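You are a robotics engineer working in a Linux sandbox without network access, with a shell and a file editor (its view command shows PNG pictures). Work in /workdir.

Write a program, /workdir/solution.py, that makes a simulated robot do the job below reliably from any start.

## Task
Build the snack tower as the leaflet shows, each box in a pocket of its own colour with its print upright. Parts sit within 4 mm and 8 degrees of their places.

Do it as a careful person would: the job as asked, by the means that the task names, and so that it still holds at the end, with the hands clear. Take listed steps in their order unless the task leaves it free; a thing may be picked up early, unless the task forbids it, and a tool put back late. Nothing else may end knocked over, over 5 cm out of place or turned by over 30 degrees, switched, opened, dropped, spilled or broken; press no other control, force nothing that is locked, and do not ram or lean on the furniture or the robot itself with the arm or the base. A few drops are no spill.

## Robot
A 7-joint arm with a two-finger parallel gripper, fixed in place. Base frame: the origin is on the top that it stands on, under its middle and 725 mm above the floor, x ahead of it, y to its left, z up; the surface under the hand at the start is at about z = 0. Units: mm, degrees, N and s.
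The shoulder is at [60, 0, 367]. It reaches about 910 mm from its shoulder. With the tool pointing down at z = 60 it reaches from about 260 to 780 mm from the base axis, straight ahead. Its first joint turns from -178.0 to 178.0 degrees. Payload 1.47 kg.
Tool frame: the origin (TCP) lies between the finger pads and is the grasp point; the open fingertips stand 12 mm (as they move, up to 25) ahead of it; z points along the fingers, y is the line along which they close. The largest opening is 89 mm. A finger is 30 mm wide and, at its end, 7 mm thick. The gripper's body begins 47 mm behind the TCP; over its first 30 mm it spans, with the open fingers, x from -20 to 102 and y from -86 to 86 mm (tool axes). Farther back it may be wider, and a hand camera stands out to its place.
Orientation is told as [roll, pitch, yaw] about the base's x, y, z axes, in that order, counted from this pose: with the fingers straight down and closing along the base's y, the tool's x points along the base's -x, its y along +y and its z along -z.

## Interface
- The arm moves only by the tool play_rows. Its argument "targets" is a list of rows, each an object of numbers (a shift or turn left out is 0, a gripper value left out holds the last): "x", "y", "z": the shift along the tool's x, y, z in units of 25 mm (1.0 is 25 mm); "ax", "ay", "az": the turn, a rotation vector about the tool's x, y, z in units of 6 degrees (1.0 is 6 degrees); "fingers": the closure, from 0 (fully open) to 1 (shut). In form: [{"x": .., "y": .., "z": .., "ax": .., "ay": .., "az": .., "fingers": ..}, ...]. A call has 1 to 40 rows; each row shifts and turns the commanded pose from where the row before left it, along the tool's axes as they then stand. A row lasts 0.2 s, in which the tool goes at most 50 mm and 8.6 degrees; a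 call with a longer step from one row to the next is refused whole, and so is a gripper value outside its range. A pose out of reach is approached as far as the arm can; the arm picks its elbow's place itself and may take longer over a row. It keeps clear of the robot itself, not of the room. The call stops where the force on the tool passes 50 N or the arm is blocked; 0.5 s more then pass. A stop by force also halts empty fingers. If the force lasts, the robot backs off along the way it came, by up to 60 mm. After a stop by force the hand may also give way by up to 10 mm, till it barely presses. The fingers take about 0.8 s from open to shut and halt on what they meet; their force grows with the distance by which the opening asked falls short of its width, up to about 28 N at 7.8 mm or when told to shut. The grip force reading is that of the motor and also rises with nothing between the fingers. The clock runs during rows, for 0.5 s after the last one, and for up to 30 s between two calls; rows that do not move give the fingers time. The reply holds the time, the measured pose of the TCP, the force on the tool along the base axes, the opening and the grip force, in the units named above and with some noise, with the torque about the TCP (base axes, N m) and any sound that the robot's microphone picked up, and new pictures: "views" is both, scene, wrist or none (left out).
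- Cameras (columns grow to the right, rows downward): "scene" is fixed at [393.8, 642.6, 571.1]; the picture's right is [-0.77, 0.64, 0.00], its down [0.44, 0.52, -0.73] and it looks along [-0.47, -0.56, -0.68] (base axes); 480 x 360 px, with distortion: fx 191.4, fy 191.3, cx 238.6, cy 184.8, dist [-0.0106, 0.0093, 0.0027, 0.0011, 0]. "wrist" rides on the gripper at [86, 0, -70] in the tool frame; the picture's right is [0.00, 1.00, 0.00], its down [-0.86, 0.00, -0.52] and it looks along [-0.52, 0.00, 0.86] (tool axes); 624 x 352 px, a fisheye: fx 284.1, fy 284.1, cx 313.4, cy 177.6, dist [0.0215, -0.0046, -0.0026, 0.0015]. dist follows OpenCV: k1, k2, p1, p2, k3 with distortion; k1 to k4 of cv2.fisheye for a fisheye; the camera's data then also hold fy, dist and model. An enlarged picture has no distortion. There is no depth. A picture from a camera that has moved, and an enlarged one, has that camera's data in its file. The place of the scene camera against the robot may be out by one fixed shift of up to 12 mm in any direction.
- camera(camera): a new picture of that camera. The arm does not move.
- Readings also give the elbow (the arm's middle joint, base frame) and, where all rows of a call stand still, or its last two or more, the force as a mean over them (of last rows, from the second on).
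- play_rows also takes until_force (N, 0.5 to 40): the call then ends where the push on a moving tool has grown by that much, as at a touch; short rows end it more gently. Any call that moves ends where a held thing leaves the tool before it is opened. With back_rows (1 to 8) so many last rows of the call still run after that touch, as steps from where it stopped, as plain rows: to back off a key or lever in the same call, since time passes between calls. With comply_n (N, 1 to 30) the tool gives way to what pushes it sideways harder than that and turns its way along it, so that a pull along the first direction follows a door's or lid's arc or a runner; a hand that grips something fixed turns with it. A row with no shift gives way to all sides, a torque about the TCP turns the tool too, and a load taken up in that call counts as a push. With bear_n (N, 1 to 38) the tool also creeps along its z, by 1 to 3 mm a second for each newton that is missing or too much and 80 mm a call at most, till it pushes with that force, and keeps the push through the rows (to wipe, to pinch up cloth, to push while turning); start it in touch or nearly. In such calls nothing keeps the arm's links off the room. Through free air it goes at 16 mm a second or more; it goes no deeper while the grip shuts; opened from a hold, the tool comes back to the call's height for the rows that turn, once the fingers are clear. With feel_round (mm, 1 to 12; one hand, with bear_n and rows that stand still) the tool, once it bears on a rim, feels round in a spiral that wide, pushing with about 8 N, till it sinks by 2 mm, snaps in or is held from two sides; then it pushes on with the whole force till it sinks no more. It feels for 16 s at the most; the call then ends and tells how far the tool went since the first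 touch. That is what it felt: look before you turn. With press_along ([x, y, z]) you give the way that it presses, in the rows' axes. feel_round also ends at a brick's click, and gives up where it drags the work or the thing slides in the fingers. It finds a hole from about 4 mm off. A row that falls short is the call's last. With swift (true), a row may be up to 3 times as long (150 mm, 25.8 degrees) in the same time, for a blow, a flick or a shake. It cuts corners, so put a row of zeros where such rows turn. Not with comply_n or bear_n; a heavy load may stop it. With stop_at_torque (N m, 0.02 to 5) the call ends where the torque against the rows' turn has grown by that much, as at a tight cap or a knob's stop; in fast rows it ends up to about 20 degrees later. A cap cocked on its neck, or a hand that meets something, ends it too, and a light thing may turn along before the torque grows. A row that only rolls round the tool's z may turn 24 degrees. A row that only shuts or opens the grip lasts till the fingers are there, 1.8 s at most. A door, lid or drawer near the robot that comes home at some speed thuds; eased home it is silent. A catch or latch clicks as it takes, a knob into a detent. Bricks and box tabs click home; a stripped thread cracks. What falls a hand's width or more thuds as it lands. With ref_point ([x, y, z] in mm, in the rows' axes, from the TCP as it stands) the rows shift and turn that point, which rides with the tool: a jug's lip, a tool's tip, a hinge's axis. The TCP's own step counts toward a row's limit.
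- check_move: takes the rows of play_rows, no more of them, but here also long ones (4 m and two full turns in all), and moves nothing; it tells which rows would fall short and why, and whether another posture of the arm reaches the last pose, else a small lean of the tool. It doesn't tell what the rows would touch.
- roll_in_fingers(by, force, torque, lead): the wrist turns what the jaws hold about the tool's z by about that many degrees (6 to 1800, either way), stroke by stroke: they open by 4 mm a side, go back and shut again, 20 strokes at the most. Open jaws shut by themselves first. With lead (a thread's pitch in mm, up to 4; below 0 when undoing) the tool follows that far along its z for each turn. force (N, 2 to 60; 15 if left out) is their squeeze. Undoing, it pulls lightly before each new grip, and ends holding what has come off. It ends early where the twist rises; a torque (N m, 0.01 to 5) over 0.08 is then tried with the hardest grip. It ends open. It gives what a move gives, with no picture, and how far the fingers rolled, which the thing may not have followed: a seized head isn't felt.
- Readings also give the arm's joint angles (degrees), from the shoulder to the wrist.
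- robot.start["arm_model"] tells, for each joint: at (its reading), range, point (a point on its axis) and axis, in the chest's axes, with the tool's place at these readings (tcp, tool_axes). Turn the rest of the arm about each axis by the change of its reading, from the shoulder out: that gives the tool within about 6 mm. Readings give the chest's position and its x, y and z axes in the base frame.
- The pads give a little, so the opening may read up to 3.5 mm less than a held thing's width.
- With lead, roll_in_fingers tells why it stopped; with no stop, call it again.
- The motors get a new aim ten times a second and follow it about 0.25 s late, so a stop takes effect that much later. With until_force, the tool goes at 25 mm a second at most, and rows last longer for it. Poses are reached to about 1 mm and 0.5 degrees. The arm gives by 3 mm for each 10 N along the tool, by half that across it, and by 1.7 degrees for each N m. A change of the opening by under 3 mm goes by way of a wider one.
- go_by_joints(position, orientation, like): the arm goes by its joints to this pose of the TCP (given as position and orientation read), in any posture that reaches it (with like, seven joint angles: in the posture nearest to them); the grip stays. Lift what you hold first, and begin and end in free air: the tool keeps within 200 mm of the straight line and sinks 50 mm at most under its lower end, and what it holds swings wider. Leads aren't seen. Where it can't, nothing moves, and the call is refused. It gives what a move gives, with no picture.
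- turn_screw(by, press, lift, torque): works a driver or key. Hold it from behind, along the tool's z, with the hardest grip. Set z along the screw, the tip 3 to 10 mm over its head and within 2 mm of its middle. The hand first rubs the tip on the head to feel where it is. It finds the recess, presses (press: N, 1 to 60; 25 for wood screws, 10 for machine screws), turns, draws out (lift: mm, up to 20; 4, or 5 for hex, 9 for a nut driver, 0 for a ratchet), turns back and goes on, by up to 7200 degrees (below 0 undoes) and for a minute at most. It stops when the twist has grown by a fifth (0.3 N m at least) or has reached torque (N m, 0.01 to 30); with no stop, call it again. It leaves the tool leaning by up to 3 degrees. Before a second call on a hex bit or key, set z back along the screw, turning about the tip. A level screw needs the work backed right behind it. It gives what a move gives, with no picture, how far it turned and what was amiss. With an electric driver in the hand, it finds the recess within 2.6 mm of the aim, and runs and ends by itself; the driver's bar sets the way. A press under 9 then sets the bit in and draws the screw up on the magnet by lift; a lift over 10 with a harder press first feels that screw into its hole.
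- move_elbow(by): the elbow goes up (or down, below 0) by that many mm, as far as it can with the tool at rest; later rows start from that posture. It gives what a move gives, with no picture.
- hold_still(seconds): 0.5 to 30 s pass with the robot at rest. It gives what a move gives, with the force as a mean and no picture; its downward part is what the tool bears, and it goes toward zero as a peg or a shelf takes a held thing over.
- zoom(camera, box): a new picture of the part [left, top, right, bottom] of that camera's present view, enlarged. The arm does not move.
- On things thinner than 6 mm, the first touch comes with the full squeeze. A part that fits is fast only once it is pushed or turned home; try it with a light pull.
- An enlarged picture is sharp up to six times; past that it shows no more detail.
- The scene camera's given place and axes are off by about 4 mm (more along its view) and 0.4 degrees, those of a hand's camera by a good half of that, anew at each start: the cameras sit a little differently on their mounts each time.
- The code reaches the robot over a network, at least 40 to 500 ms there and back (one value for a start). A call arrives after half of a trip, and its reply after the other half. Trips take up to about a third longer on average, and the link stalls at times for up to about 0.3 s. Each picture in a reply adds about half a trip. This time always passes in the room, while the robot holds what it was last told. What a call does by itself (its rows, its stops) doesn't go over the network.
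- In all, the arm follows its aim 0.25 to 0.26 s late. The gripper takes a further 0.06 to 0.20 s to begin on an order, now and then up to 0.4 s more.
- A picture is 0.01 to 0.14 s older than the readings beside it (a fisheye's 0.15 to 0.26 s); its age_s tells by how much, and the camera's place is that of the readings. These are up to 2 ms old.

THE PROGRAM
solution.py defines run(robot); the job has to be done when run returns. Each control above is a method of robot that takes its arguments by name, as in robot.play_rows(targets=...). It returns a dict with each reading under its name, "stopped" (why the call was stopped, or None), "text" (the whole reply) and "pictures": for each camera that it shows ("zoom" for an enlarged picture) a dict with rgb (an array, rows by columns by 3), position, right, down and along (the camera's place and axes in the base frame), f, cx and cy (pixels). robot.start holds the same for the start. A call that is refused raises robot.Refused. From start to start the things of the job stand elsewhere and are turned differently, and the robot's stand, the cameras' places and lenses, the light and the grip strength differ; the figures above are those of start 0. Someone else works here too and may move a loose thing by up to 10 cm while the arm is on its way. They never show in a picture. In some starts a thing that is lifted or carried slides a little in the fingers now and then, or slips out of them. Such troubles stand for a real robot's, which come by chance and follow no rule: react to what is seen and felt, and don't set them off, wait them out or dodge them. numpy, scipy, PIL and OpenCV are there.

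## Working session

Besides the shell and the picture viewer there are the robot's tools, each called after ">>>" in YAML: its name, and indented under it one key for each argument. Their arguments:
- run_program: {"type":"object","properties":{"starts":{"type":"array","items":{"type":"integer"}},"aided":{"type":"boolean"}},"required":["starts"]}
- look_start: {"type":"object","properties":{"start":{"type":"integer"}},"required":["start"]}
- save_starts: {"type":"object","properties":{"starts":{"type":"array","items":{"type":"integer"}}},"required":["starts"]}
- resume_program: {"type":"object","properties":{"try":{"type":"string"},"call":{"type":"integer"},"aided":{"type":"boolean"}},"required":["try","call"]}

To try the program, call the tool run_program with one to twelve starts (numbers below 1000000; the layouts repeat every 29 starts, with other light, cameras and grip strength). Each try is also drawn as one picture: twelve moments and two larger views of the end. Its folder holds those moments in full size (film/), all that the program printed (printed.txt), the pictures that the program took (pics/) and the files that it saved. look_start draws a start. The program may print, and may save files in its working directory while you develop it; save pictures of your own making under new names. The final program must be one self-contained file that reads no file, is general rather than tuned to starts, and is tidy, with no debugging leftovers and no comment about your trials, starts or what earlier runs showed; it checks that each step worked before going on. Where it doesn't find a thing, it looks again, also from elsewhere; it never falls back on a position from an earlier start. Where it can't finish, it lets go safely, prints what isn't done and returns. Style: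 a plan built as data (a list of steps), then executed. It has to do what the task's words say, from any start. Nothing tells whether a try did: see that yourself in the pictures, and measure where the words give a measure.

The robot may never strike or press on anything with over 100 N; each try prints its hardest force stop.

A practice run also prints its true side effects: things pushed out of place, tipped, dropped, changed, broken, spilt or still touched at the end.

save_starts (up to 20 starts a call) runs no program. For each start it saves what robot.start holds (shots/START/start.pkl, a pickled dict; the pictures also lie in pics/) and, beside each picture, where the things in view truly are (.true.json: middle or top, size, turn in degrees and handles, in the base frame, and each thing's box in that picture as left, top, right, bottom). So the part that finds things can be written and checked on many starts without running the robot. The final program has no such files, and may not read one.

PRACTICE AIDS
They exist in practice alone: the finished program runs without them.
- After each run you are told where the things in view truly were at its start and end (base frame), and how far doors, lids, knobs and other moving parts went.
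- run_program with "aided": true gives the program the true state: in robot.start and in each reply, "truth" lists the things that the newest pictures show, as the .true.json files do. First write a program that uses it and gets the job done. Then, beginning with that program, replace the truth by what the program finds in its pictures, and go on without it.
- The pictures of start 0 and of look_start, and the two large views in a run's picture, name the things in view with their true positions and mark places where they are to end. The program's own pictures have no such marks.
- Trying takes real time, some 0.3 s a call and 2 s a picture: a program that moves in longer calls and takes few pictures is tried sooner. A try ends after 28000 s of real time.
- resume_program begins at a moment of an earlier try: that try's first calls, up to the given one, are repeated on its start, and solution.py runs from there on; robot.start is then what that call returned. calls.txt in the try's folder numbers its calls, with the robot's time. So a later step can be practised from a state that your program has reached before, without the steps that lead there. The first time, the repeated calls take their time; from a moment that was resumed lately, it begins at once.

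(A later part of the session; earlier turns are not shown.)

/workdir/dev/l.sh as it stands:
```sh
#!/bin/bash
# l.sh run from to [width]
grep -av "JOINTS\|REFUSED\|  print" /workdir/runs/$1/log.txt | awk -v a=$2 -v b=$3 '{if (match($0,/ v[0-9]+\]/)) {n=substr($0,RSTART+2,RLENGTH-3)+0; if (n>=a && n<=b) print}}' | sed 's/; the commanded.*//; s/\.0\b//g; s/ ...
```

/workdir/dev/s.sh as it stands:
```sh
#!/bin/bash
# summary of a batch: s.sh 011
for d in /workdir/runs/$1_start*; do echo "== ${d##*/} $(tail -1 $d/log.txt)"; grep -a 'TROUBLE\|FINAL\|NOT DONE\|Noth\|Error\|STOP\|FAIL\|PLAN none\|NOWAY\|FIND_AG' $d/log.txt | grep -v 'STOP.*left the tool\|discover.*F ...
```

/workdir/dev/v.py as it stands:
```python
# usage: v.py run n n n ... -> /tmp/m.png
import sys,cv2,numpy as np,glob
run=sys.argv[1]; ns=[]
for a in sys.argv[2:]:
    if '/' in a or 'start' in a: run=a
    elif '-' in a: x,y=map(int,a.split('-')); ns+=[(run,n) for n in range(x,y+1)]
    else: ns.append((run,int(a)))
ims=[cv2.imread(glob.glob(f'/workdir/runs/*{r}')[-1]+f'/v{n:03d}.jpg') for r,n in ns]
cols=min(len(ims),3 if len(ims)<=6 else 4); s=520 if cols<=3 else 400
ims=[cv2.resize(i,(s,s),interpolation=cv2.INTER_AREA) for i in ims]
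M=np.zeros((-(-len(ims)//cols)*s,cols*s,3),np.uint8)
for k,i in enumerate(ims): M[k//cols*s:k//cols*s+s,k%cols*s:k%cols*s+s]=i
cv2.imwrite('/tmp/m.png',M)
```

>>> run_program:
  starts: [55,56,57,58,59,60,61,62,63,64,65,66]
  aided: true

```text
start 55: the program ran to its end; ended at 1315 s after 617 calls; force stops 0; side effects: none; picture: runs/017_start55/film.png
truly, at the start (base frame, mm): tower base middle [306.0, -321.0, 19.0], turned -87.0 degrees; centre post middle [370.0, -146.0, 58.0], turned -56.0 degrees; red wafer box middle [195.0, 94.0, 48.0], turned 109.0 degrees; blue wafer box middle [201.0, 191.0, 40.0], turned -54.0 degrees; red wafer box middle [78.0, -323.0, 40.0], turned 34.0 degrees; blue wafer box middle [86.0, -252.0, 40.0], turned 70.0 degrees; red wafer box middle [480.0, -126.0, 40.0], turned 150.0 degrees; blue wafer box middle [243.0, -102.0, 48.0], turned -55.0 degrees; red wafer box middle [459.0, -280.0, 40.0], turned 171.0 degrees; blue wafer box middle [442.0, 70.0, 9.0], turned 65.0 degrees; green mint box middle [328.0, -500.0, 36.0], turned -134.0 degrees; green mint box middle [76.0, -469.0, 28.0], turned 88.0 degrees; green mint box middle [61.0, -659.0, 28.0], turned 4.0 degrees; green mint box middle [201.0, -776.0, 9.0], turned 120.0 degrees; upper tier middle [369.0, -757.0, 37.0], turned -148.0 degrees; flower topper middle [101.0, -592.0, 35.0], turned -31.0 degrees
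truly, at the end (base frame, mm): tower base middle [305.0, -321.0, 19.0], turned -87.0 degrees; red wafer box middle [237.0, -324.0, 52.0], turned -87.0 degrees; blue wafer box middle [355.0, -367.0, 52.0], turned -132.0 degrees; red wafer box middle [373.0, -318.0, 52.0], turned -87.0 degrees; red wafer box middle [309.0, -388.0, 52.0], turned -178.0 degrees; blue wafer box middle [259.0, -371.0, 52.0], turned 138.0 degrees; green mint box middle [308.0, -373.0, 132.0], turned 1.0 degrees; green mint box middle [356.0, -320.0, 132.0], turned -88.0 degrees; green mint box middle [254.0, -322.0, 132.0], turned 92.0 degrees; green mint box middle [303.0, -270.0, 132.0], turned -178.0 degrees; upper tier middle [305.0, -321.0, 125.0], turned 2.0 degrees; flower topper middle [305.0, -321.0, 167.0], turned 32.0 degrees; snack tower leaflet middle [602.0, -389.0, 133.0], turned -90.0 degrees; tier board middle [310.0, -614.0, 16.0], turned -94.0 degrees

start 56: the program ran to its end; ended at 1233 s after 713 calls; force stops 0; side effects: none; picture: runs/017_start56/film.png
truly, at the start (base frame, mm): tower base middle [356.0, -283.0, 19.0], turned -158.0 degrees; centre post middle [313.0, -113.0, 50.0], turned 167.0 degrees; red wafer box middle [366.0, 236.0, 9.0], turned 38.0 degrees; blue wafer box middle [259.0, 113.0, 48.0], turned 32.0 degrees; red wafer box middle [233.0, 244.0, 40.0], turned 149.0 degrees; blue wafer box middle [136.0, -277.0, 40.0], turned -52.0 degrees; red wafer box middle [250.0, -87.0, 48.0], turned 60.0 degrees; blue wafer box middle [349.0, 46.0, 48.0], turned 124.0 degrees; red wafer box middle [491.0, 9.0, 9.0], turned -73.0 degrees; blue wafer box middle [524.0, 66.0, 40.0], turned 3.0 degrees; green mint box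 middle [107.0, -512.0, 28.0], turned -172.0 degrees; green mint box middle [-18.0, -545.0, 28.0], turned 14.0 degrees; green mint box middle [287.0, -491.0, 36.0], turned -141.0 degrees; green mint box middle [159.0, -697.0, 9.0], turned 127.0 degrees; upper tier middle [414.0, -708.0, 37.0], turned 48.0 degrees; flower topper middle [470.0, -476.0, 24.0], turned -152.0 degrees
truly, at the end (base frame, mm): tower base middle [356.0, -284.0, 19.0], turned -158.0 degrees; red wafer box middle [382.0, -347.0, 52.0], turned 22.0 degrees; blue wafer box middle [329.0, -346.0, 52.0], turned -23.0 degrees; red wafer box middle [293.0, -308.0, 52.0], turned 111.0 degrees; blue wafer box middle [383.0, -221.0, 52.0], turned -23.0 degrees; red wafer box middle [331.0, -221.0, 52.0], turned 22.0 degrees; blue wafer box middle [294.0, -257.0, 52.0], turned 68.0 degrees; red wafer box middle [419.0, -258.0, 52.0], turned 112.0 degrees; blue wafer box middle [419.0, -311.0, 52.0], turned 67.0 degrees; green mint box middle [404.0, -264.0, 132.0], turned -67.0 degrees; green mint box middle [336.0, -237.0, 132.0], turned 23.0 degrees; green mint box middle [376.0, -331.0, 132.0], turned 23.0 degrees; green mint box middle [309.0, -303.0, 132.0], turned -67.0 degrees; upper tier middle [357.0, -284.0, 125.0], turned -157.0 degrees; flower topper middle [357.0, -284.0, 167.0], turned -97.0 degrees; snack tower leaflet middle [601.0, -344.0, 133.0], turned -89.0 degrees

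start 57: the program ran to its end; ended at 1301 s after 672 calls; force stops 0; side effects: none; picture: runs/017_start57/film.png
truly, at the start (base frame, mm): tower base middle [314.0, 96.0, 19.0], turned -89.0 degrees; centre post middle [237.0, 323.0, 58.0], turned 39.0 degrees; red wafer box middle [151.0, 586.0, 40.0], turned 124.0 degrees; blue wafer box middle [240.0, 501.0, 48.0], turned -165.0 degrees; red wafer box middle [518.0, 430.0, 40.0], turned 106.0 degrees; blue wafer box middle [297.0, 515.0, 48.0], turned -9.0 degrees; red wafer box middle [330.0, 459.0, 48.0], turned -94.0 degrees; blue wafer box middle [157.0, 307.0, 48.0], turned 25.0 degrees; red wafer box middle [199.0, 434.0, 48.0], turned -30.0 degrees; blue wafer box middle [462.0, 586.0, 40.0], turned 32.0 degrees; green mint box middle [177.0, 15.0, 28.0], turned 3.0 degrees; green mint box middle [203.0, -35.0, 28.0], turned 13.0 degrees; green mint box middle [100.0, -255.0, 28.0], turned 66.0 degrees; green mint box middle [406.0, -63.0, 9.0], turned 16.0 degrees; upper tier middle [358.0, -358.0, 37.0], turned -150.0 degrees; flower topper middle [278.0, -114.0, 43.0], turned -73.0 degrees
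truly, at the end (base frame, mm): tower base middle [316.0, 94.0, 19.0], turned -88.0 degrees; red wafer box middle [313.0, 163.0, 52.0], turned -178.0 degrees; blue wafer box middle [270.0, 44.0, 52.0], turned 136.0 degrees; red wafer box middle [385.0, 96.0, 52.0], turned -88.0 degrees; blue wafer box middle [266.0, 141.0, 52.0], turned 47.0 degrees; red wafer box middle [247.0, 92.0, 52.0], turned 92.0 degrees; blue wafer box middle [362.0, 144.0, 52.0], turned -44.0 degrees; red wafer box middle [318.0, 26.0, 52.0], turned 2.0 degrees; blue wafer box middle [366.0, 48.0, 52.0], turned -133.0 degrees; green mint box middle [313.0, 145.0, 132.0], turned 4.0 degrees; green mint box middle [265.0, 92.0, 132.0], turned 92.0 degrees; green mint box middle [318.0, 43.0, 132.0], turned -177.0 degrees; green mint box middle [368.0, 96.0, 132.0], turned 93.0 degrees; upper tier middle [316.0, 94.0, 125.0], turned -87.0 degrees; flower topper middle [316.0, 94.0, 167.0], turned -26.0 degrees; snack tower leaflet middle [563.0, 85.0, 133.0], turned -91.0 degrees

start 58: the program ran to its end; ended at 848 s after 505 calls; force stops 0; side effects: none; picture: runs/017_start58/film.png
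truly, at the start (base frame, mm): tower base middle [321.0, -197.0, 19.0], turned -65.0 degrees; centre post middle [577.0, 66.0, 50.0], turned -50.0 degrees; red wafer box middle [253.0, 309.0, 20.0], turned 69.0 degrees; blue wafer box middle [486.0, 109.0, 40.0], turned 35.0 degrees; red wafer box middle [316.0, -14.0, 48.0], turned 134.0 degrees; blue wafer box middle [570.0, 225.0, 40.0], turned -110.0 degrees; red wafer box middle [135.0, -289.0, 40.0], turned 66.0 degrees; blue wafer box middle [453.0, 211.0, 40.0], turned -92.0 degrees; red wafer box middle [323.0, 58.0, 48.0], turned -162.0 degrees; blue wafer box middle [209.0, 144.0, 48.0], turned -45.0 degrees; green mint box middle [150.0, -579.0, 9.0], turned 39.0 degrees; green mint box middle [262.0, -495.0, 36.0], turned -15.0 degrees; green mint box middle [74.0, -558.0, 28.0], turned -125.0 degrees; green mint box middle [434.0, -421.0, 36.0], turned 88.0 degrees; upper tier middle [372.0, -530.0, 37.0], turned -97.0 degrees; flower topper middle [289.0, -710.0, 35.0], turned -88.0 degrees
truly, at the end (base frame, mm): tower base middle [320.0, -196.0, 19.0], turned -65.0 degrees; red wafer box middle [347.0, -258.0, 52.0], turned -155.0 degrees; blue wafer box middle [342.0, -133.0, 52.0], turned 160.0 degrees; red wafer box middle [381.0, -167.0, 52.0], turned 115.0 degrees; blue wafer box middle [384.0, -220.0, 52.0], turned -110.0 degrees; red wafer box middle [257.0, -225.0, 52.0], turned 114.0 degrees; blue wafer box middle [296.0, -260.0, 52.0], turned 159.0 degrees; red wafer box middle [291.0, -134.0, 52.0], turned -155.0 degrees; blue wafer box middle [255.0, -173.0, 52.0], turned -110.0 degrees; green mint box middle [297.0, -150.0, 132.0], turned -155.0 degrees; green mint box middle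 [366.0, -176.0, 132.0], turned -65.0 degrees; green mint box middle [273.0, -218.0, 132.0], turned -65.0 degrees; green mint box middle [341.0, -242.0, 132.0], turned 25.0 degrees; upper tier middle [319.0, -197.0, 125.0], turned 25.0 degrees; flower topper middle [319.0, -197.0, 167.0], turned 145.0 degrees; snack tower leaflet middle [582.0, -208.0, 133.0], turned -88.0 degrees

start 59: the program ran to its end; ended at 1620 s after 1044 calls; force stops 0; side effects: none; picture: runs/017_start59/film.png
truly, at the start (base frame, mm): tower base middle [274.0, -348.0, 19.0], turned -80.0 degrees; centre post middle [354.0, -70.0, 58.0], turned 79.0 degrees; red wafer box middle [172.0, -210.0, 9.0], turned 140.0 degrees; blue wafer box middle [256.0, 34.0, 48.0], turned -130.0 degrees; red wafer box middle [237.0, -109.0, 48.0], turned -132.0 degrees; blue wafer box middle [569.0, 146.0, 40.0], turned 27.0 degrees; red wafer box middle [406.0, -101.0, 48.0], turned 65.0 degrees; blue wafer box middle [595.0, 49.0, 40.0], turned 81.0 degrees; red wafer box middle [533.0, -69.0, 40.0], turned 116.0 degrees; blue wafer box middle [378.0, 198.0, 40.0], turned 73.0 degrees; green mint box middle [456.0, -350.0, 28.0], turned -87.0 degrees; green mint box middle [147.0, -540.0, 18.0], turned -77.0 degrees; green mint box middle [413.0, -554.0, 36.0], turned 20.0 degrees; green mint box middle [344.0, -589.0, 36.0], turned 165.0 degrees; upper tier middle [430.0, -749.0, 37.0], turned -123.0 degrees; flower topper middle [114.0, -554.0, 35.0], turned 137.0 degrees
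truly, at the end (base frame, mm): tower base middle [274.0, -347.0, 19.0], turned -79.0 degrees; centre post middle [274.0, -347.0, 62.0], turned -79.0 degrees; red wafer box middle [341.0, -334.0, 52.0], turned 101.0 degrees; blue wafer box middle [235.0, -404.0, 52.0], turned -34.0 degrees; red wafer box middle [207.0, -360.0, 52.0], turned 101.0 degrees; blue wafer box middle [330.0, -385.0, 52.0], turned -124.0 degrees; red wafer box middle [287.0, -414.0, 52.0], turned -170.0 degrees; green mint box middle [283.0, -398.0, 132.0], turned -171.0 degrees; green mint box middle [265.0, -297.0, 132.0], turned 10.0 degrees; green mint box middle [325.0, -339.0, 132.0], turned -79.0 degrees; green mint box middle [224.0, -356.0, 132.0], turned 101.0 degrees; upper tier middle [274.0, -347.0, 125.0], turned 10.0 degrees; flower topper middle [274.0, -347.0, 167.0], turned 10.0 degrees; tier board middle [314.0, -651.0, 16.0], turned -96.0 degrees; snack tower leaflet middle [593.0, -320.0, 133.0], turned -90.0 degrees

start 60: the program ran to its end; ended at 1328 s after 718 calls; force stops 0; side effects: none; picture: runs/017_start60/film.png
truly, at the start (base frame, mm): tower base middle [308.0, -320.0, 19.0], turned -90.0 degrees; centre post middle [348.0, 73.0, 58.0], turned -136.0 degrees; red wafer box middle [332.0, -116.0, 48.0], turned -69.0 degrees; blue wafer box middle [445.0, 168.0, 40.0], turned 21.0 degrees; red wafer box middle [258.0, -175.0, 40.0], turned 171.0 degrees; blue wafer box middle [330.0, -178.0, 40.0], turned -155.0 degrees; red wafer box middle [259.0, -101.0, 48.0], turned -146.0 degrees; blue wafer box middle [517.0, -36.0, 40.0], turned 85.0 degrees; red wafer box middle [442.0, -194.0, 40.0], turned -71.0 degrees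; blue wafer box middle [481.0, 30.0, 40.0], turned 78.0 degrees; green mint box middle [173.0, -407.0, 28.0], turned -109.0 degrees; green mint box middle [148.0, -726.0, 9.0], turned -100.0 degrees; green mint box middle [348.0, -627.0, 36.0], turned -155.0 degrees; green mint box middle [432.0, -463.0, 28.0], turned -124.0 degrees; upper tier middle [334.0, -784.0, 37.0], turned 61.0 degrees; flower topper middle [249.0, -467.0, 35.0], turned 102.0 degrees
truly, at the end (base frame, mm): tower base middle [308.0, -320.0, 19.0], turned -90.0 degrees; red wafer box middle [307.0, -389.0, 52.0], turned -180.0 degrees; red wafer box middle [239.0, -321.0, 52.0], turned 90.0 degrees; blue wafer box middle [355.0, -368.0, 52.0], turned -135.0 degrees; red wafer box middle [375.0, -320.0, 52.0], turned 90.0 degrees; blue wafer box middle [260.0, -368.0, 52.0], turned -45.0 degrees; green mint box middle [360.0, -322.0, 132.0], turned -90.0 degrees; green mint box middle [257.0, -320.0, 132.0], turned 90.0 degrees; green mint box middle [309.0, -269.0, 132.0], turned -1.0 degrees; green mint box middle [308.0, -372.0, 132.0], turned -3.0 degrees; upper tier middle [308.0, -320.0, 125.0], turned -91.0 degrees; flower topper middle [308.0, -471.0, 14.0], turned 69.0 degrees; tier board middle [328.0, -654.0, 16.0], turned -98.0 degrees; snack tower leaflet middle [593.0, -320.0, 133.0], turned -90.0 degrees
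NOT DONE: flower into

start 61: the program ran to its end; ended at 1183 s after 676 calls; force stops 0; side effects: none; picture: runs/017_start61/film.png
truly, at the start (base frame, mm): tower base middle [431.0, -20.0, 19.0], turned -49.0 degrees; centre post middle [484.0, 154.0, 50.0], turned -151.0 degrees; red wafer box middle [239.0, 102.0, 48.0], turned -50.0 degrees; blue wafer box middle [261.0, 217.0, 48.0], turned 156.0 degrees; red wafer box middle [422.0, 157.0, 9.0], turned 79.0 degrees; blue wafer box middle [393.0, 296.0, 9.0], turned 169.0 degrees; red wafer box middle [355.0, 334.0, 40.0], turned 122.0 degrees; blue wafer box middle [283.0, 396.0, 9.0], turned -54.0 degrees; red wafer box middle [283.0, 45.0, 40.0], turned -55.0 degrees; blue wafer box middle [43.0, 297.0, 40.0], turned -100.0 degrees; green mint box middle [562.0, -122.0, 28.0], turned -169.0 degrees; green mint box middle [466.0, -285.0, 28.0], turned 141.0 degrees; green mint box middle [296.0, -132.0, 28.0], turned -122.0 degrees; green mint box middle [601.0, -504.0, 28.0], turned -84.0 degrees; upper tier middle [801.0, -299.0, 37.0], turned 126.0 degrees; flower topper middle [657.0, -371.0, 43.0], turned 142.0 degrees
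truly, at the end (base frame, mm): tower base middle [431.0, -19.0, 19.0], turned -49.0 degrees; centre post middle [431.0, -19.0, 62.0], turned 40.0 degrees; red wafer box middle [379.0, -63.0, 52.0], turned -49.0 degrees; blue wafer box middle [499.0, -23.0, 52.0], turned 86.0 degrees; blue wafer box middle [363.0, -15.0, 52.0], turned -95.0 degrees; red wafer box middle [475.0, -70.0, 52.0], turned 41.0 degrees; red wafer box middle [482.0, 25.0, 52.0], turned 130.0 degrees; blue wafer box middle [427.0, -87.0, 52.0], turned -4.0 degrees; green mint box middle [471.0, 14.0, 132.0], turned -51.0 degrees; green mint box middle [464.0, -58.0, 132.0], turned 40.0 degrees; green mint box middle [399.0, 20.0, 132.0], turned -140.0 degrees; green mint box middle [392.0, -50.0, 132.0], turned 131.0 degrees; upper tier middle [431.0, -19.0, 125.0], turned -50.0 degrees; flower topper middle [431.0, -19.0, 167.0], turned -80.0 degrees; snack tower leaflet middle [662.0, 180.0, 133.0], turned -44.0 degrees; tier board middle [721.0, -263.0, 16.0], turned -42.0 degrees

start 62: the program ran to its end; ended at 895 s after 510 calls; force stops 0; side effects: none; picture: runs/017_start62/film.png
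truly, at the start (base frame, mm): tower base middle [336.0, -323.0, 19.0], turned -7.0 degrees; centre post middle [133.0, -307.0, 50.0], turned 103.0 degrees; red wafer box middle [403.0, 164.0, 40.0], turned 140.0 degrees; blue wafer box middle [402.0, -124.0, 48.0], turned 170.0 degrees; red wafer box middle [169.0, 163.0, 40.0], turned -177.0 degrees; blue wafer box middle [131.0, -390.0, 40.0], turned -64.0 degrees; red wafer box middle [427.0, 46.0, 48.0], turned 104.0 degrees; blue wafer box middle [370.0, 191.0, 9.0], turned -29.0 degrees; red wafer box middle [350.0, -173.0, 40.0], turned -54.0 degrees; blue wafer box middle [257.0, 83.0, 48.0], turned -60.0 degrees; green mint box middle [194.0, -398.0, 28.0], turned 113.0 degrees; green mint box middle [109.0, -600.0, 28.0], turned 101.0 degrees; green mint box middle [69.0, -462.0, 28.0], turned 90.0 degrees; green mint box middle [150.0, -452.0, 28.0], turned 18.0 degrees; upper tier middle [401.0, -715.0, 37.0], turned 134.0 degrees; flower topper middle [452.0, -501.0, 35.0], turned -178.0 degrees
truly, at the end (base frame, mm): tower base middle [336.0, -323.0, 19.0], turned -7.0 degrees; red wafer box middle [328.0, -391.0, 52.0], turned -8.0 degrees; blue wafer box middle [283.0, -365.0, 52.0], turned 128.0 degrees; red wafer box middle [344.0, -255.0, 52.0], turned 173.0 degrees; blue wafer box middle [390.0, -281.0, 52.0], turned -52.0 degrees; red wafer box middle [268.0, -315.0, 52.0], turned 84.0 degrees; blue wafer box middle [377.0, -376.0, 52.0], turned -141.0 degrees; red wafer box middle [403.0, -330.0, 52.0], turned -97.0 degrees; blue wafer box middle [293.0, -270.0, 52.0], turned -143.0 degrees; green mint box middle [285.0, -318.0, 132.0], turned 83.0 degrees; green mint box middle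 [387.0, -329.0, 132.0], turned 83.0 degrees; green mint box middle [341.0, -273.0, 132.0], turned 173.0 degrees; green mint box middle [330.0, -375.0, 132.0], turned -7.0 degrees; upper tier middle [335.0, -323.0, 125.0], turned -7.0 degrees; flower topper middle [336.0, -323.0, 167.0], turned 84.0 degrees; snack tower leaflet middle [597.0, -301.0, 133.0], turned -89.0 degrees

start 63: the program ran to its end; ended at 991 s after 561 calls; force stops 0; side effects: none; picture: runs/017_start63/film.png
truly, at the start (base frame, mm): tower base middle [323.0, -280.0, 19.0], turned 79.0 degrees; centre post middle [452.0, -73.0, 50.0], turned 13.0 degrees; red wafer box middle [466.0, 99.0, 40.0], turned -1.0 degrees; blue wafer box middle [335.0, 101.0, 48.0], turned 2.0 degrees; red wafer box middle [379.0, -126.0, 40.0], turned 37.0 degrees; blue wafer box middle [344.0, 48.0, 48.0], turned -149.0 degrees; red wafer box middle [479.0, 198.0, 9.0], turned 109.0 degrees; blue wafer box middle [589.0, 1.0, 40.0], turned 16.0 degrees; red wafer box middle [283.0, 232.0, 9.0], turned -12.0 degrees; blue wafer box middle [254.0, -80.0, 48.0], turned 4.0 degrees; green mint box middle [139.0, -285.0, 28.0], turned -99.0 degrees; green mint box middle [87.0, -343.0, 28.0], turned -95.0 degrees; green mint box middle [78.0, -290.0, 28.0], turned 85.0 degrees; green mint box middle [136.0, -565.0, 18.0], turned -177.0 degrees; upper tier middle [438.0, -618.0, 37.0], turned -64.0 degrees; flower topper middle [158.0, -727.0, 35.0], turned -112.0 degrees
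truly, at the end (base frame, mm): tower base middle [323.0, -280.0, 19.0], turned 79.0 degrees; red wafer box middle [390.0, -292.0, 52.0], turned -101.0 degrees; blue wafer box middle [380.0, -242.0, 52.0], turned -55.0 degrees; red wafer box middle [309.0, -347.0, 52.0], turned -12.0 degrees; blue wafer box middle [360.0, -336.0, 52.0], turned -146.0 degrees; red wafer box middle [336.0, -214.0, 52.0], turned -10.0 degrees; blue wafer box middle [285.0, -223.0, 52.0], turned -146.0 degrees; red wafer box middle [256.0, -266.0, 52.0], turned -102.0 degrees; blue wafer box middle [266.0, -317.0, 52.0], turned -55.0 degrees; green mint box middle [273.0, -270.0, 132.0], turned -100.0 degrees; green mint box middle [373.0, -288.0, 132.0], turned -100.0 degrees; green mint box middle [332.0, -230.0, 132.0], turned 170.0 degrees; green mint box middle [315.0, -331.0, 132.0], turned -10.0 degrees; upper tier middle [324.0, -280.0, 125.0], turned 170.0 degrees; flower topper middle [324.0, -279.0, 167.0], turned 140.0 degrees; tier board middle [317.0, -576.0, 16.0], turned -93.0 degrees

start 64: the program ran to its end; ended at 1141 s after 625 calls; force stops 0; side effects: none; picture: runs/017_start64/film.png
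truly, at the start (base frame, mm): tower base middle [423.0, 64.0, 19.0], turned -43.0 degrees; centre post middle [246.0, 549.0, 50.0], turned -29.0 degrees; red wafer box middle [215.0, 117.0, 40.0], turned -53.0 degrees; blue wafer box middle [209.0, 392.0, 48.0], turned -78.0 degrees; red wafer box middle [56.0, 316.0, 48.0], turned 141.0 degrees; blue wafer box middle [159.0, 306.0, 48.0], turned -69.0 degrees; red wafer box middle [345.0, 370.0, 20.0], turned -134.0 degrees; blue wafer box middle [168.0, 225.0, 48.0], turned 79.0 degrees; red wafer box middle [288.0, 180.0, 40.0], turned -166.0 degrees; blue wafer box middle [367.0, 239.0, 9.0], turned 49.0 degrees; green mint box middle [301.0, -38.0, 28.0], turned 87.0 degrees; green mint box middle [366.0, -146.0, 28.0], turned 14.0 degrees; green mint box middle [751.0, 83.0, 28.0], turned -36.0 degrees; green mint box middle [614.0, -331.0, 36.0], turned -81.0 degrees; upper tier middle [697.0, -198.0, 37.0], turned -135.0 degrees; flower topper middle [502.0, -145.0, 43.0], turned 93.0 degrees
truly, at the end (base frame, mm): tower base middle [422.0, 64.0, 19.0], turned -43.0 degrees; centre post middle [422.0, 64.0, 62.0], turned 136.0 degrees; red wafer box middle [469.0, 114.0, 52.0], turned -43.0 degrees; blue wafer box middle [491.0, 65.0, 52.0], turned -89.0 degrees; red wafer box middle [472.0, 17.0, 52.0], turned -134.0 degrees; blue wafer box middle [424.0, -4.0, 52.0], turned 2.0 degrees; red wafer box middle [375.0, 14.0, 52.0], turned 137.0 degrees; blue wafer box middle [354.0, 61.0, 52.0], turned 92.0 degrees; green mint box middle [387.0, 27.0, 132.0], turned 136.0 degrees; green mint box middle [460.0, 29.0, 132.0], turned 46.0 degrees; green mint box middle [385.0, 99.0, 132.0], turned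 45.0 degrees; green mint box middle [458.0, 100.0, 132.0], turned 138.0 degrees; upper tier middle [422.0, 64.0, 125.0], turned -44.0 degrees; flower topper middle [422.0, 64.0, 167.0], turned 136.0 degrees; tier board middle [570.0, -195.0, 16.0], turned -43.0 degrees; snack tower leaflet middle [567.0, 270.0, 133.0], turned -43.0 degrees

start 65: the program ran to its end; ended at 1024 s after 588 calls; force stops 0; side effects: none; picture: runs/017_start65/film.png
truly, at the start (base frame, mm): tower base middle [475.0, 21.0, 19.0], turned -46.0 degrees; centre post middle [24.0, 265.0, 50.0], turned -4.0 degrees; red wafer box middle [267.0, 192.0, 48.0], turned 154.0 degrees; blue wafer box middle [190.0, 469.0, 40.0], turned -123.0 degrees; red wafer box middle [260.0, 316.0, 48.0], turned 80.0 degrees; blue wafer box middle [336.0, 360.0, 40.0], turned -168.0 degrees; red wafer box middle [378.0, 284.0, 40.0], turned 64.0 degrees; blue wafer box middle [379.0, 125.0, 40.0], turned -99.0 degrees; red wafer box middle [286.0, 42.0, 40.0], turned 64.0 degrees; blue wafer box middle [439.0, 223.0, 40.0], turned 138.0 degrees; green mint box middle [614.0, -440.0, 28.0], turned 126.0 degrees; green mint box middle [465.0, -363.0, 28.0], turned -15.0 degrees; green mint box middle [679.0, -15.0, 9.0], turned -146.0 degrees; green mint box middle [672.0, -435.0, 28.0], turned 166.0 degrees; upper tier middle [769.0, -283.0, 37.0], turned 63.0 degrees; flower topper middle [319.0, -200.0, 35.0], turned -110.0 degrees
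truly, at the end (base frame, mm): tower base middle [475.0, 21.0, 19.0], turned -46.0 degrees; centre post middle [475.0, 22.0, 62.0], turned -136.0 degrees; blue wafer box middle [543.0, 19.0, 52.0], turned -92.0 degrees; red wafer box middle [522.0, -27.0, 52.0], turned -136.0 degrees; blue wafer box middle [407.0, 23.0, 52.0], turned -91.0 degrees; red wafer box middle [524.0, 68.0, 52.0], turned -47.0 degrees; blue wafer box middle [473.0, -46.0, 52.0], turned 178.0 degrees; red wafer box middle [428.0, 69.0, 52.0], turned 44.0 degrees; blue wafer box middle [477.0, 90.0, 52.0], turned -2.0 degrees; green mint box middle [439.0, 58.0, 132.0], turned 44.0 degrees; green mint box middle [512.0, 58.0, 132.0], turned -44.0 degrees; green mint box middle [438.0, -14.0, 132.0], turned 134.0 degrees; green mint box middle [511.0, -16.0, 132.0], turned 44.0 degrees; upper tier middle [475.0, 22.0, 125.0], turned -46.0 degrees; flower topper middle [476.0, 22.0, 167.0], turned -75.0 degrees; snack tower leaflet middle [646.0, 193.0, 133.0], turned -45.0 degrees

start 66: the program ran to its end; ended at 540 s after 212 calls; force stops 0; side effects: none; picture: runs/017_start66/film.png
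truly, at the start (base frame, mm): tower base middle [305.0, -375.0, 19.0], turned 92.0 degrees; centre post middle [267.0, -57.0, 58.0], turned 105.0 degrees; red wafer box middle [370.0, 188.0, 40.0], turned 65.0 degrees; blue wafer box middle [261.0, 119.0, 48.0], turned -7.0 degrees; red wafer box middle [484.0, -48.0, 20.0], turned 141.0 degrees; blue wafer box middle [452.0, -197.0, 40.0], turned 77.0 degrees; red wafer box middle [290.0, 188.0, 40.0], turned 93.0 degrees; blue wafer box middle [255.0, 19.0, 48.0], turned 103.0 degrees; red wafer box middle [281.0, -209.0, 40.0], turned -134.0 degrees; blue wafer box middle [197.0, -193.0, 40.0], turned -92.0 degrees; green mint box middle [462.0, -410.0, 28.0], turned 94.0 degrees; green mint box middle [164.0, -354.0, 28.0], turned 91.0 degrees; green mint box middle [60.0, -657.0, 28.0], turned 105.0 degrees; green mint box middle [82.0, -506.0, 28.0], turned 147.0 degrees; upper tier middle [400.0, -759.0, 37.0], turned -74.0 degrees; flower topper middle [91.0, -434.0, 35.0], turned -48.0 degrees
truly, at the end (base frame, mm): tower base middle [305.0, -375.0, 19.0], turned 92.0 degrees; centre post middle [673.0, -8.0, 21.0], turned 179.0 degrees; red wafer box middle [370.0, 188.0, 40.0], turned 65.0 degrees; blue wafer box middle [261.0, 119.0, 48.0], turned -7.0 degrees; red wafer box middle [484.0, -48.0, 20.0], turned 141.0 degrees; blue wafer box middle [452.0, -197.0, 40.0], turned 77.0 degrees; red wafer box middle [290.0, 188.0, 40.0], turned 93.0 degrees; blue wafer box middle [255.0, 19.0, 48.0], turned 103.0 degrees; red wafer box middle [281.0, -209.0, 40.0], turned -134.0 degrees; blue wafer box middle [197.0, -193.0, 40.0], turned -92.0 degrees; green mint box middle [462.0, -410.0, 28.0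], turned 94.0 degrees; green mint box middle [164.0, -354.0, 28.0], turned 91.0 degrees; green mint box middle [60.0, -657.0, 28.0], turned 105.0 degrees; green mint box middle [82.0, -506.0, 28.0], turned 147.0 degrees; upper tier middle [400.0, -759.0, 37.0], turned -74.0 degrees; flower topper middle [91.0, -434.0, 35.0], turned -48.0 degrees
NOT DONE: centre post 
NOT DONE: red boxes in
NOT DONE: blue boxes i
NOT DONE: upper tier o
NOT DONE: green boxes 
NOT DONE: flower into
```

```bash
cd /workdir && dev/s.sh 017 210 16
```

```text
== 017_start55 [1314s v119] END real 2678 cpu 329
[145s v17] TROUBLE-INJECT centre post 1.0 [305.0, -321.0, 52.0]
[145s v17] TROUBLE injected
[318s v32] TROUBLE-INJECT red wafer box 0.85 [293.0, -245.0, 60.0]
[318s v32] TROUBLE injected
[390s v39] TROUBLE-INJECT red wafer box 0.66 [123.0, -342.0, 45.0]
[1314s v119] FINAL cen0.0/0/0 red1.2/0/0 red0.6/0/0 red1.2/0/0 red0.6/0/0 blu0.8/0/0 blu1.4/0/0 blu0.5/0/0 blu0.8/0/0 upp0.0/0/0 gre1.0/0/0 gre1.7/0/0 gre0.7/0/0 gre1.7/0/0 flo0.0/0/0
== 017_start56 [1232s v142] END real 2727 cpu 407
[118s v17] TROUBLE-INJECT centre post 0.79 [408.0, -230.0, 70.0]
[118s v17] TROUBLE injected
[301s v38] TROUBLE-INJECT red wafer box 0.56 [446.0, -296.0, 109.0]
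[301s v38] TROUBLE injected
[516s v59] T held thing left the tool
[730s v84] TROUBLE-INJECT blue wafer box 1.0 [331.0, -347.0, 112.0]
[921s v107] T green mint box slipped out
[1018s v118] T held thing left the tool
[1232s v142] FINAL cen0.0/0/0 red1.6/0/0 red0.5/0/0 red0.5/0/0 red0.6/0/0 blu0.9/0/0 blu0.4/0/0 blu0.4/0/0 blu0.9/0/0 upp1.0/0/0 gre0.4/0/0 gre0.9/0/0 gre1.1/0/0 gre0.9/0/0 flo1.0/0/0
== 017_start57 [1300s v137] END real 2818 cpu 443
[124s v17] TROUBLE-INJECT centre post 1.0 [315.0, 97.0, 52.0]
[124s v17] TROUBLE injected
[264s v32] TROUBLE-INJECT red wafer box 0.04 [227.0, 420.0, 52.0]
[264s v32] TROUBLE injected
[360s v42] TROUBLE-INJECT red wafer box 1.0 [246.0, 94.0, 62.0]
[433s v48] T red wafer box wasn't gripped well
[491s v54] T red wafer box wasn't gripped well
[547s v60] TROUBLE lifting: stopped in row 3: the held thing left the tool
[1300s v137] FINAL cen0.0/0/0 red0.4/0/0 red0.9/0/0 red1.0/0/0 red0.9/0/0 blu0.5/0/0 blu0.5/0/0 blu0.5/0/0 blu0.5/0/0 upp0.0/0/0 gre0.2/0/0 gre1.0/0/0 gre1.2/0/0 gre0.2/0/0 flo0.0/0/0
== 017_start58 [848s v100] END real 2095 cpu 277
[484s v58] T held thing left the tool
[848s v100] FINAL cen1.0/0/0 red1.8/0/0 red0.8/0/0 red0.3/0/0 red1.2/0/0 blu0.7/0/0 blu1.7/0/0 blu1.0/0/0 blu0.7/0/0 upp1.4/0/0 gre0.7/0/0 gre1.6/0/0 gre1.4/0/0 gre0.8/0/0 flo1.4/0/0
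== 017_start59 [1620s v148] END real 3126 cpu 400
[122s v17] TROUBLE-INJECT centre post 0.54 [340.0, -225.0, 56.0]
[122s v17] TROUBLE injected
[161s v22] T arm fell short
[618s v49] T red wafer box doesn't go in
[861s v73] TROUBLE-INJECT blue wafer box 0.33 [386.0, -84.0, 83.0]
[861s v73] TROUBLE injected
[1355s v116] T green mint box has shifted
[1424s v123] TROUBLE lining up: stopped in row 2: the force on the tool changed by as much as was asked
[1540s v136] TROUBLE-INJECT flower topper 0.66 [78.0, -496.0, 112.0]
[1620s v148] FINAL cen0.0/0/0 red0.1/0/0 red0.1/0/0 red0.9/0/0 red0.1/0/0 blu0.6/0/0 blu1.3/0/0 blu1.0/0/0 blu1.0/0/0 upp0.0/0/0 gre1.1/0/0 gre1.9/0/0 gre0.8/0/0 gre0.8/0/0 flo0.0/0/0
== 017_start60 [1327s v172] END real 2932 cpu 477
[288s v37] T held thing left the tool
[488s v57] T held thing left the tool
[912s v103] T green mint box isn't where it was
[957s v109] TROUBLE-INJECT green mint box 1.0 [256.0, -320.0, 145.0]
[957s v109] TROUBLE injected
[999s v114] TROUBLE-INJECT flower topper 0.41 [338.0, -507.0, 193.0]
[999s v114] TROUBLE injected
[1028s v119] PLAN none flower[308.0, -471.0, 15.0]t70 0.3s
[1028s v119] T flower topper can't be taken
[1055s v124] PLAN none flower[308.0, -471.0, 15.0]t70 0.3s
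[1055s v124] T flower topper can't be taken
[1282s v164] PLAN none flower[309.0, -471.0, 15.0]t70 0.3s
[1312s v169] PLAN none flower[309.0, -471.0, 14.0]t70 0.3s
NOT DONE: flower into the tier's hub
[1327s v172] FINAL cen0.0/0/0 red1.3/0/0 red1.2/0/0 red1.2/0/0 red1.3/0/0 blu1.2/0/0 blu0.3/0/0 blu0.3/0/0 blu0.3/0/0 upp0.0/0/0 gre0.9/0/0 gre2.2/0/0 gre1.0/0/0 gre0.1/0/0 flo?
== 017_start61 [1182s v133] END real 2634 cpu 360
[165s v22] TROUBLE-INJECT red wafer box 0.79 [359.0, -33.0, 61.0]
[165s v22] TROUBLE injected
[415s v50] TROUBLE-INJECT blue wafer box 0.03 [60.0, 307.0, 34.0]
[415s v50] TROUBLE injected
[511s v60] T held thing left the tool
[574s v66] TROUBLE-INJECT blue wafer box 0.47 [267.0, 220.0, 77.0]
[1182s v133] FINAL cen0.0/0/0 red0.9/0/0 red0.9/0/0 red0.6/0/0 red0.9/0/0 blu0.8/0/0 blu1.2/0/0 blu0.8/0/0 blu0.8/0/0 upp0.0/0/0 gre0.7/0/0 gre1.5/0/0 gre1.6/0/0 gre2.6/0/0 flo0.0/0/0
== 017_start62 [894s v104] END real 2097 cpu 283
[708s v82] TROUBLE-INJECT green mint box 0.82 [311.0, -323.0, 177.0]
[708s v82] TROUBLE injected
[894s v104] FINAL cen1.0/0/0 red1.5/0/0 red0.4/0/0 red0.4/0/0 red0.4/0/0 blu0.3/0/0 blu1.3/0/0 blu0.7/0/0 blu1.2/0/0 upp1.0/0/0 gre0.4/0/0 gre1.4/0/0 gre1.3/0/0 gre1.3/0/0 flo0.0/0/0
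== 017_start63 [990s v108] END real 2306 cpu 316
[439s v48] TROUBLE-INJECT blue wafer box 0.81 [425.0, -267.0, 111.0]
[439s v48] TROUBLE injected
[976s v105] TROUBLE-INJECT flower topper 1.0 [324.0, -281.0, 183.0]
[976s v105] TROUBLE injected
[990s v108] FINAL cen0.0/0/0 red0.9/0/0 red1.0/0/0 red1.0/0/0 red1.0/0/0 blu0.5/0/0 blu1.2/0/0 blu1.3/0/0 blu0.5/0/0 upp1.0/0/0 gre0.8/0/0 gre0.3/0/0 gre1.9/0/0 gre1.8/0/0 flo1.4/0/0
== 017_start64 [1140s v116] END real 2503 cpu 329
[138s v17] TROUBLE-INJECT centre post 0.47 [270.0, 413.0, 69.0]
[138s v17] TROUBLE injected
[556s v55] TROUBLE-INJECT blue wafer box 0.35 [304.0, 275.0, 44.0]
[556s v55] TROUBLE injected
[1140s v116] FINAL cen0.0/0/0 red0.5/0/0 red0.5/0/0 red1.0/0/0 red0.5/0/0 blu1.6/0/0 blu1.6/0/0 blu0.6/0/0 blu0.4/0/0 upp0.0/0/0 gre0.6/0/0 gre1.8/0/0 gre0.4/0/0 gre0.4/0/0 flo0.0/0/0
== 017_start65 [1023s v112] END real 2425 cpu 328
[130s v17] TROUBLE-INJECT centre post 1.0 [476.0, 22.0, 52.0]
[130s v17] TROUBLE injected
[456s v52] TROUBLE-INJECT blue wafer box 0.13 [335.0, 359.0, 65.0]
[456s v52] TROUBLE injected
[816s v88] T green mint box wasn't gripped well
[1023s v112] FINAL cen1.0/0/0 red1.1/0/0 red0.4/0/0 red1.1/0/0 red1.4/0/0 blu0.8/0/0 blu1.1/0/0 blu0.8/0/0 blu1.4/0/0 upp1.0/0/0 gre0.6/0/0 gre1.5/0/0 gre0.6/0/0 gre0.6/0/0 flo1.4/0/0
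== 017_start66 [539s v75] END real 1651 cpu 293
[135s v17] TROUBLE-INJECT centre post 0.57 [398.0, -181.0, 36.0]
[135s v17] TROUBLE injected
[174s v22] PLAN none centre[672.0, -8.0, 21.0]t90 0.1s
[174s v22] T centre post can't be taken
[203s v27] PLAN none centre[672.0, -8.0, 21.0]t90 0.1s
[203s v27] T centre post can't be taken
NOT DONE: centre post into the base
NOT DONE: red boxes into the red pockets
NOT DONE: blue boxes into the blue pockets
NOT DONE: upper tier onto the post
NOT DONE: green boxes into the green pockets
NOT DONE: flower into the tier's hub
[539s v75] FINAL cen? red? red? red? red? blu? blu? blu? blu? upp? gre? gre? gre? gre? flo?
```

```bash
cd /workdir && python3 dev/v.py 017_start60 115-120 && cp /tmp/m.png /tmp/m1.png && python3 dev/v.py 017_start66 18-23 && cp /tmp/m.png /tmp/m2.png; dev/l.sh 017_start60 113 120; dev/l.sh 017_start66 16 23
```

```text
[v113]   track flower[249, -468, 35]t0 True [0.89, 145] moved [0.3, 0.1]  ERR[0.5, -0.6, 0] tilt0/0 yaw-0.3
[v113] PLAN flower[249, -468, 35]t0 cost 0.4 w52 lean 15/15 to [308, -321, 132] t0 0.4s
[v114]   track flower[249, -468, 35]t0 True [0.88, 142] moved [0.5, 0.2]  ERR[0.2, -1, 0] tilt0/0 yaw-0.5
[v114]   SOUND heard: thud
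[v114] TROUBLE-INJECT flower topper 0.41 [338, -507, 193]
[v114] TROUBLE injected
[v114] forget flower[331, -500, 259]t17
[v117]   track tower [309, -320, 19]t0 True [0.81, 1457] moved [0.7, 0.1]  ERR[0.6, -0.2, 0.1] tilt0.2/0 yaw-0.8
[v117] discover flower topper flower[307, -471, 15]t70 [0.62, 2833.48, 0.79] 2.8s
[v118]   track flower[308, -471, 15]t70 True [0.79, 159] moved [0.1, 0]  ERR[0.1, -0, 0.7] tilt70/70 yaw29.9
[v119]   track flower[308, -471, 15]t70 True [0.8, 132] moved [0.1, 0.3]  ERR[0.2, 0, 0.7] tilt70/70 yaw0.2
[v119] PLAN none flower[308, -471, 15]t70 0.3s
[v119] TROUBLE the flower topper can't be taken
[v16]   track centre[267, -57, 58]t0 True [0.96, 92] moved [0.2, 0.3]  ERR[-0.5, -0.2, 0] tilt0/0 yaw0.1
[v16] PLAN centre[267, -57, 58]t0 cost 0.6 w42 lean 15/15 to [305, -375, 12] t0 0.4s
[v17]   track centre[268, -57, 58]t0 True [0.89, 162] moved [1.2, 0.5]  ERR[0.7, 0, 0] tilt0/0 yaw0.5
[v17] TROUBLE-INJECT centre post 0.57 [398, -181, 36]
[v17] TROUBLE injected
[v17]   STOP go_by_joints the held thing left the tool
[v17] forget centre[434, 55, 79]t6
[v20]   track tower [305, -375, 19]t0 False [0.61, 567] moved [0, 0]  ERR[0.2, 0.1, 0.1] tilt0.1/0 yaw0.6
[v20]   track tower [305, -375, 19]t0 True [0.61, 567] moved [0.7, 0.8]  ERR[-0.5, 0.3, 0.1] tilt0.1/0 yaw-0.2
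[v20] discover centre post centre[672, -9, 21]t90 [0.58, 2325.86, 0.75] 4.3s
[v21]   track centre[673, -8, 21]t90 True [0.67, 171] moved [0, 0.1]  ERR[-0.2, -0.2, 0] tilt90/90 yaw-0.2
[v22]   track centre[672, -8, 21]t90 True [0.65, 171] moved [0.5, 0]  ERR[-1, 0.2, -0] tilt90/90 yaw-0.2
[v22] PLAN none centre[672, -8, 21]t90 0.1s
[v22] TROUBLE the centre post can't be taken
```

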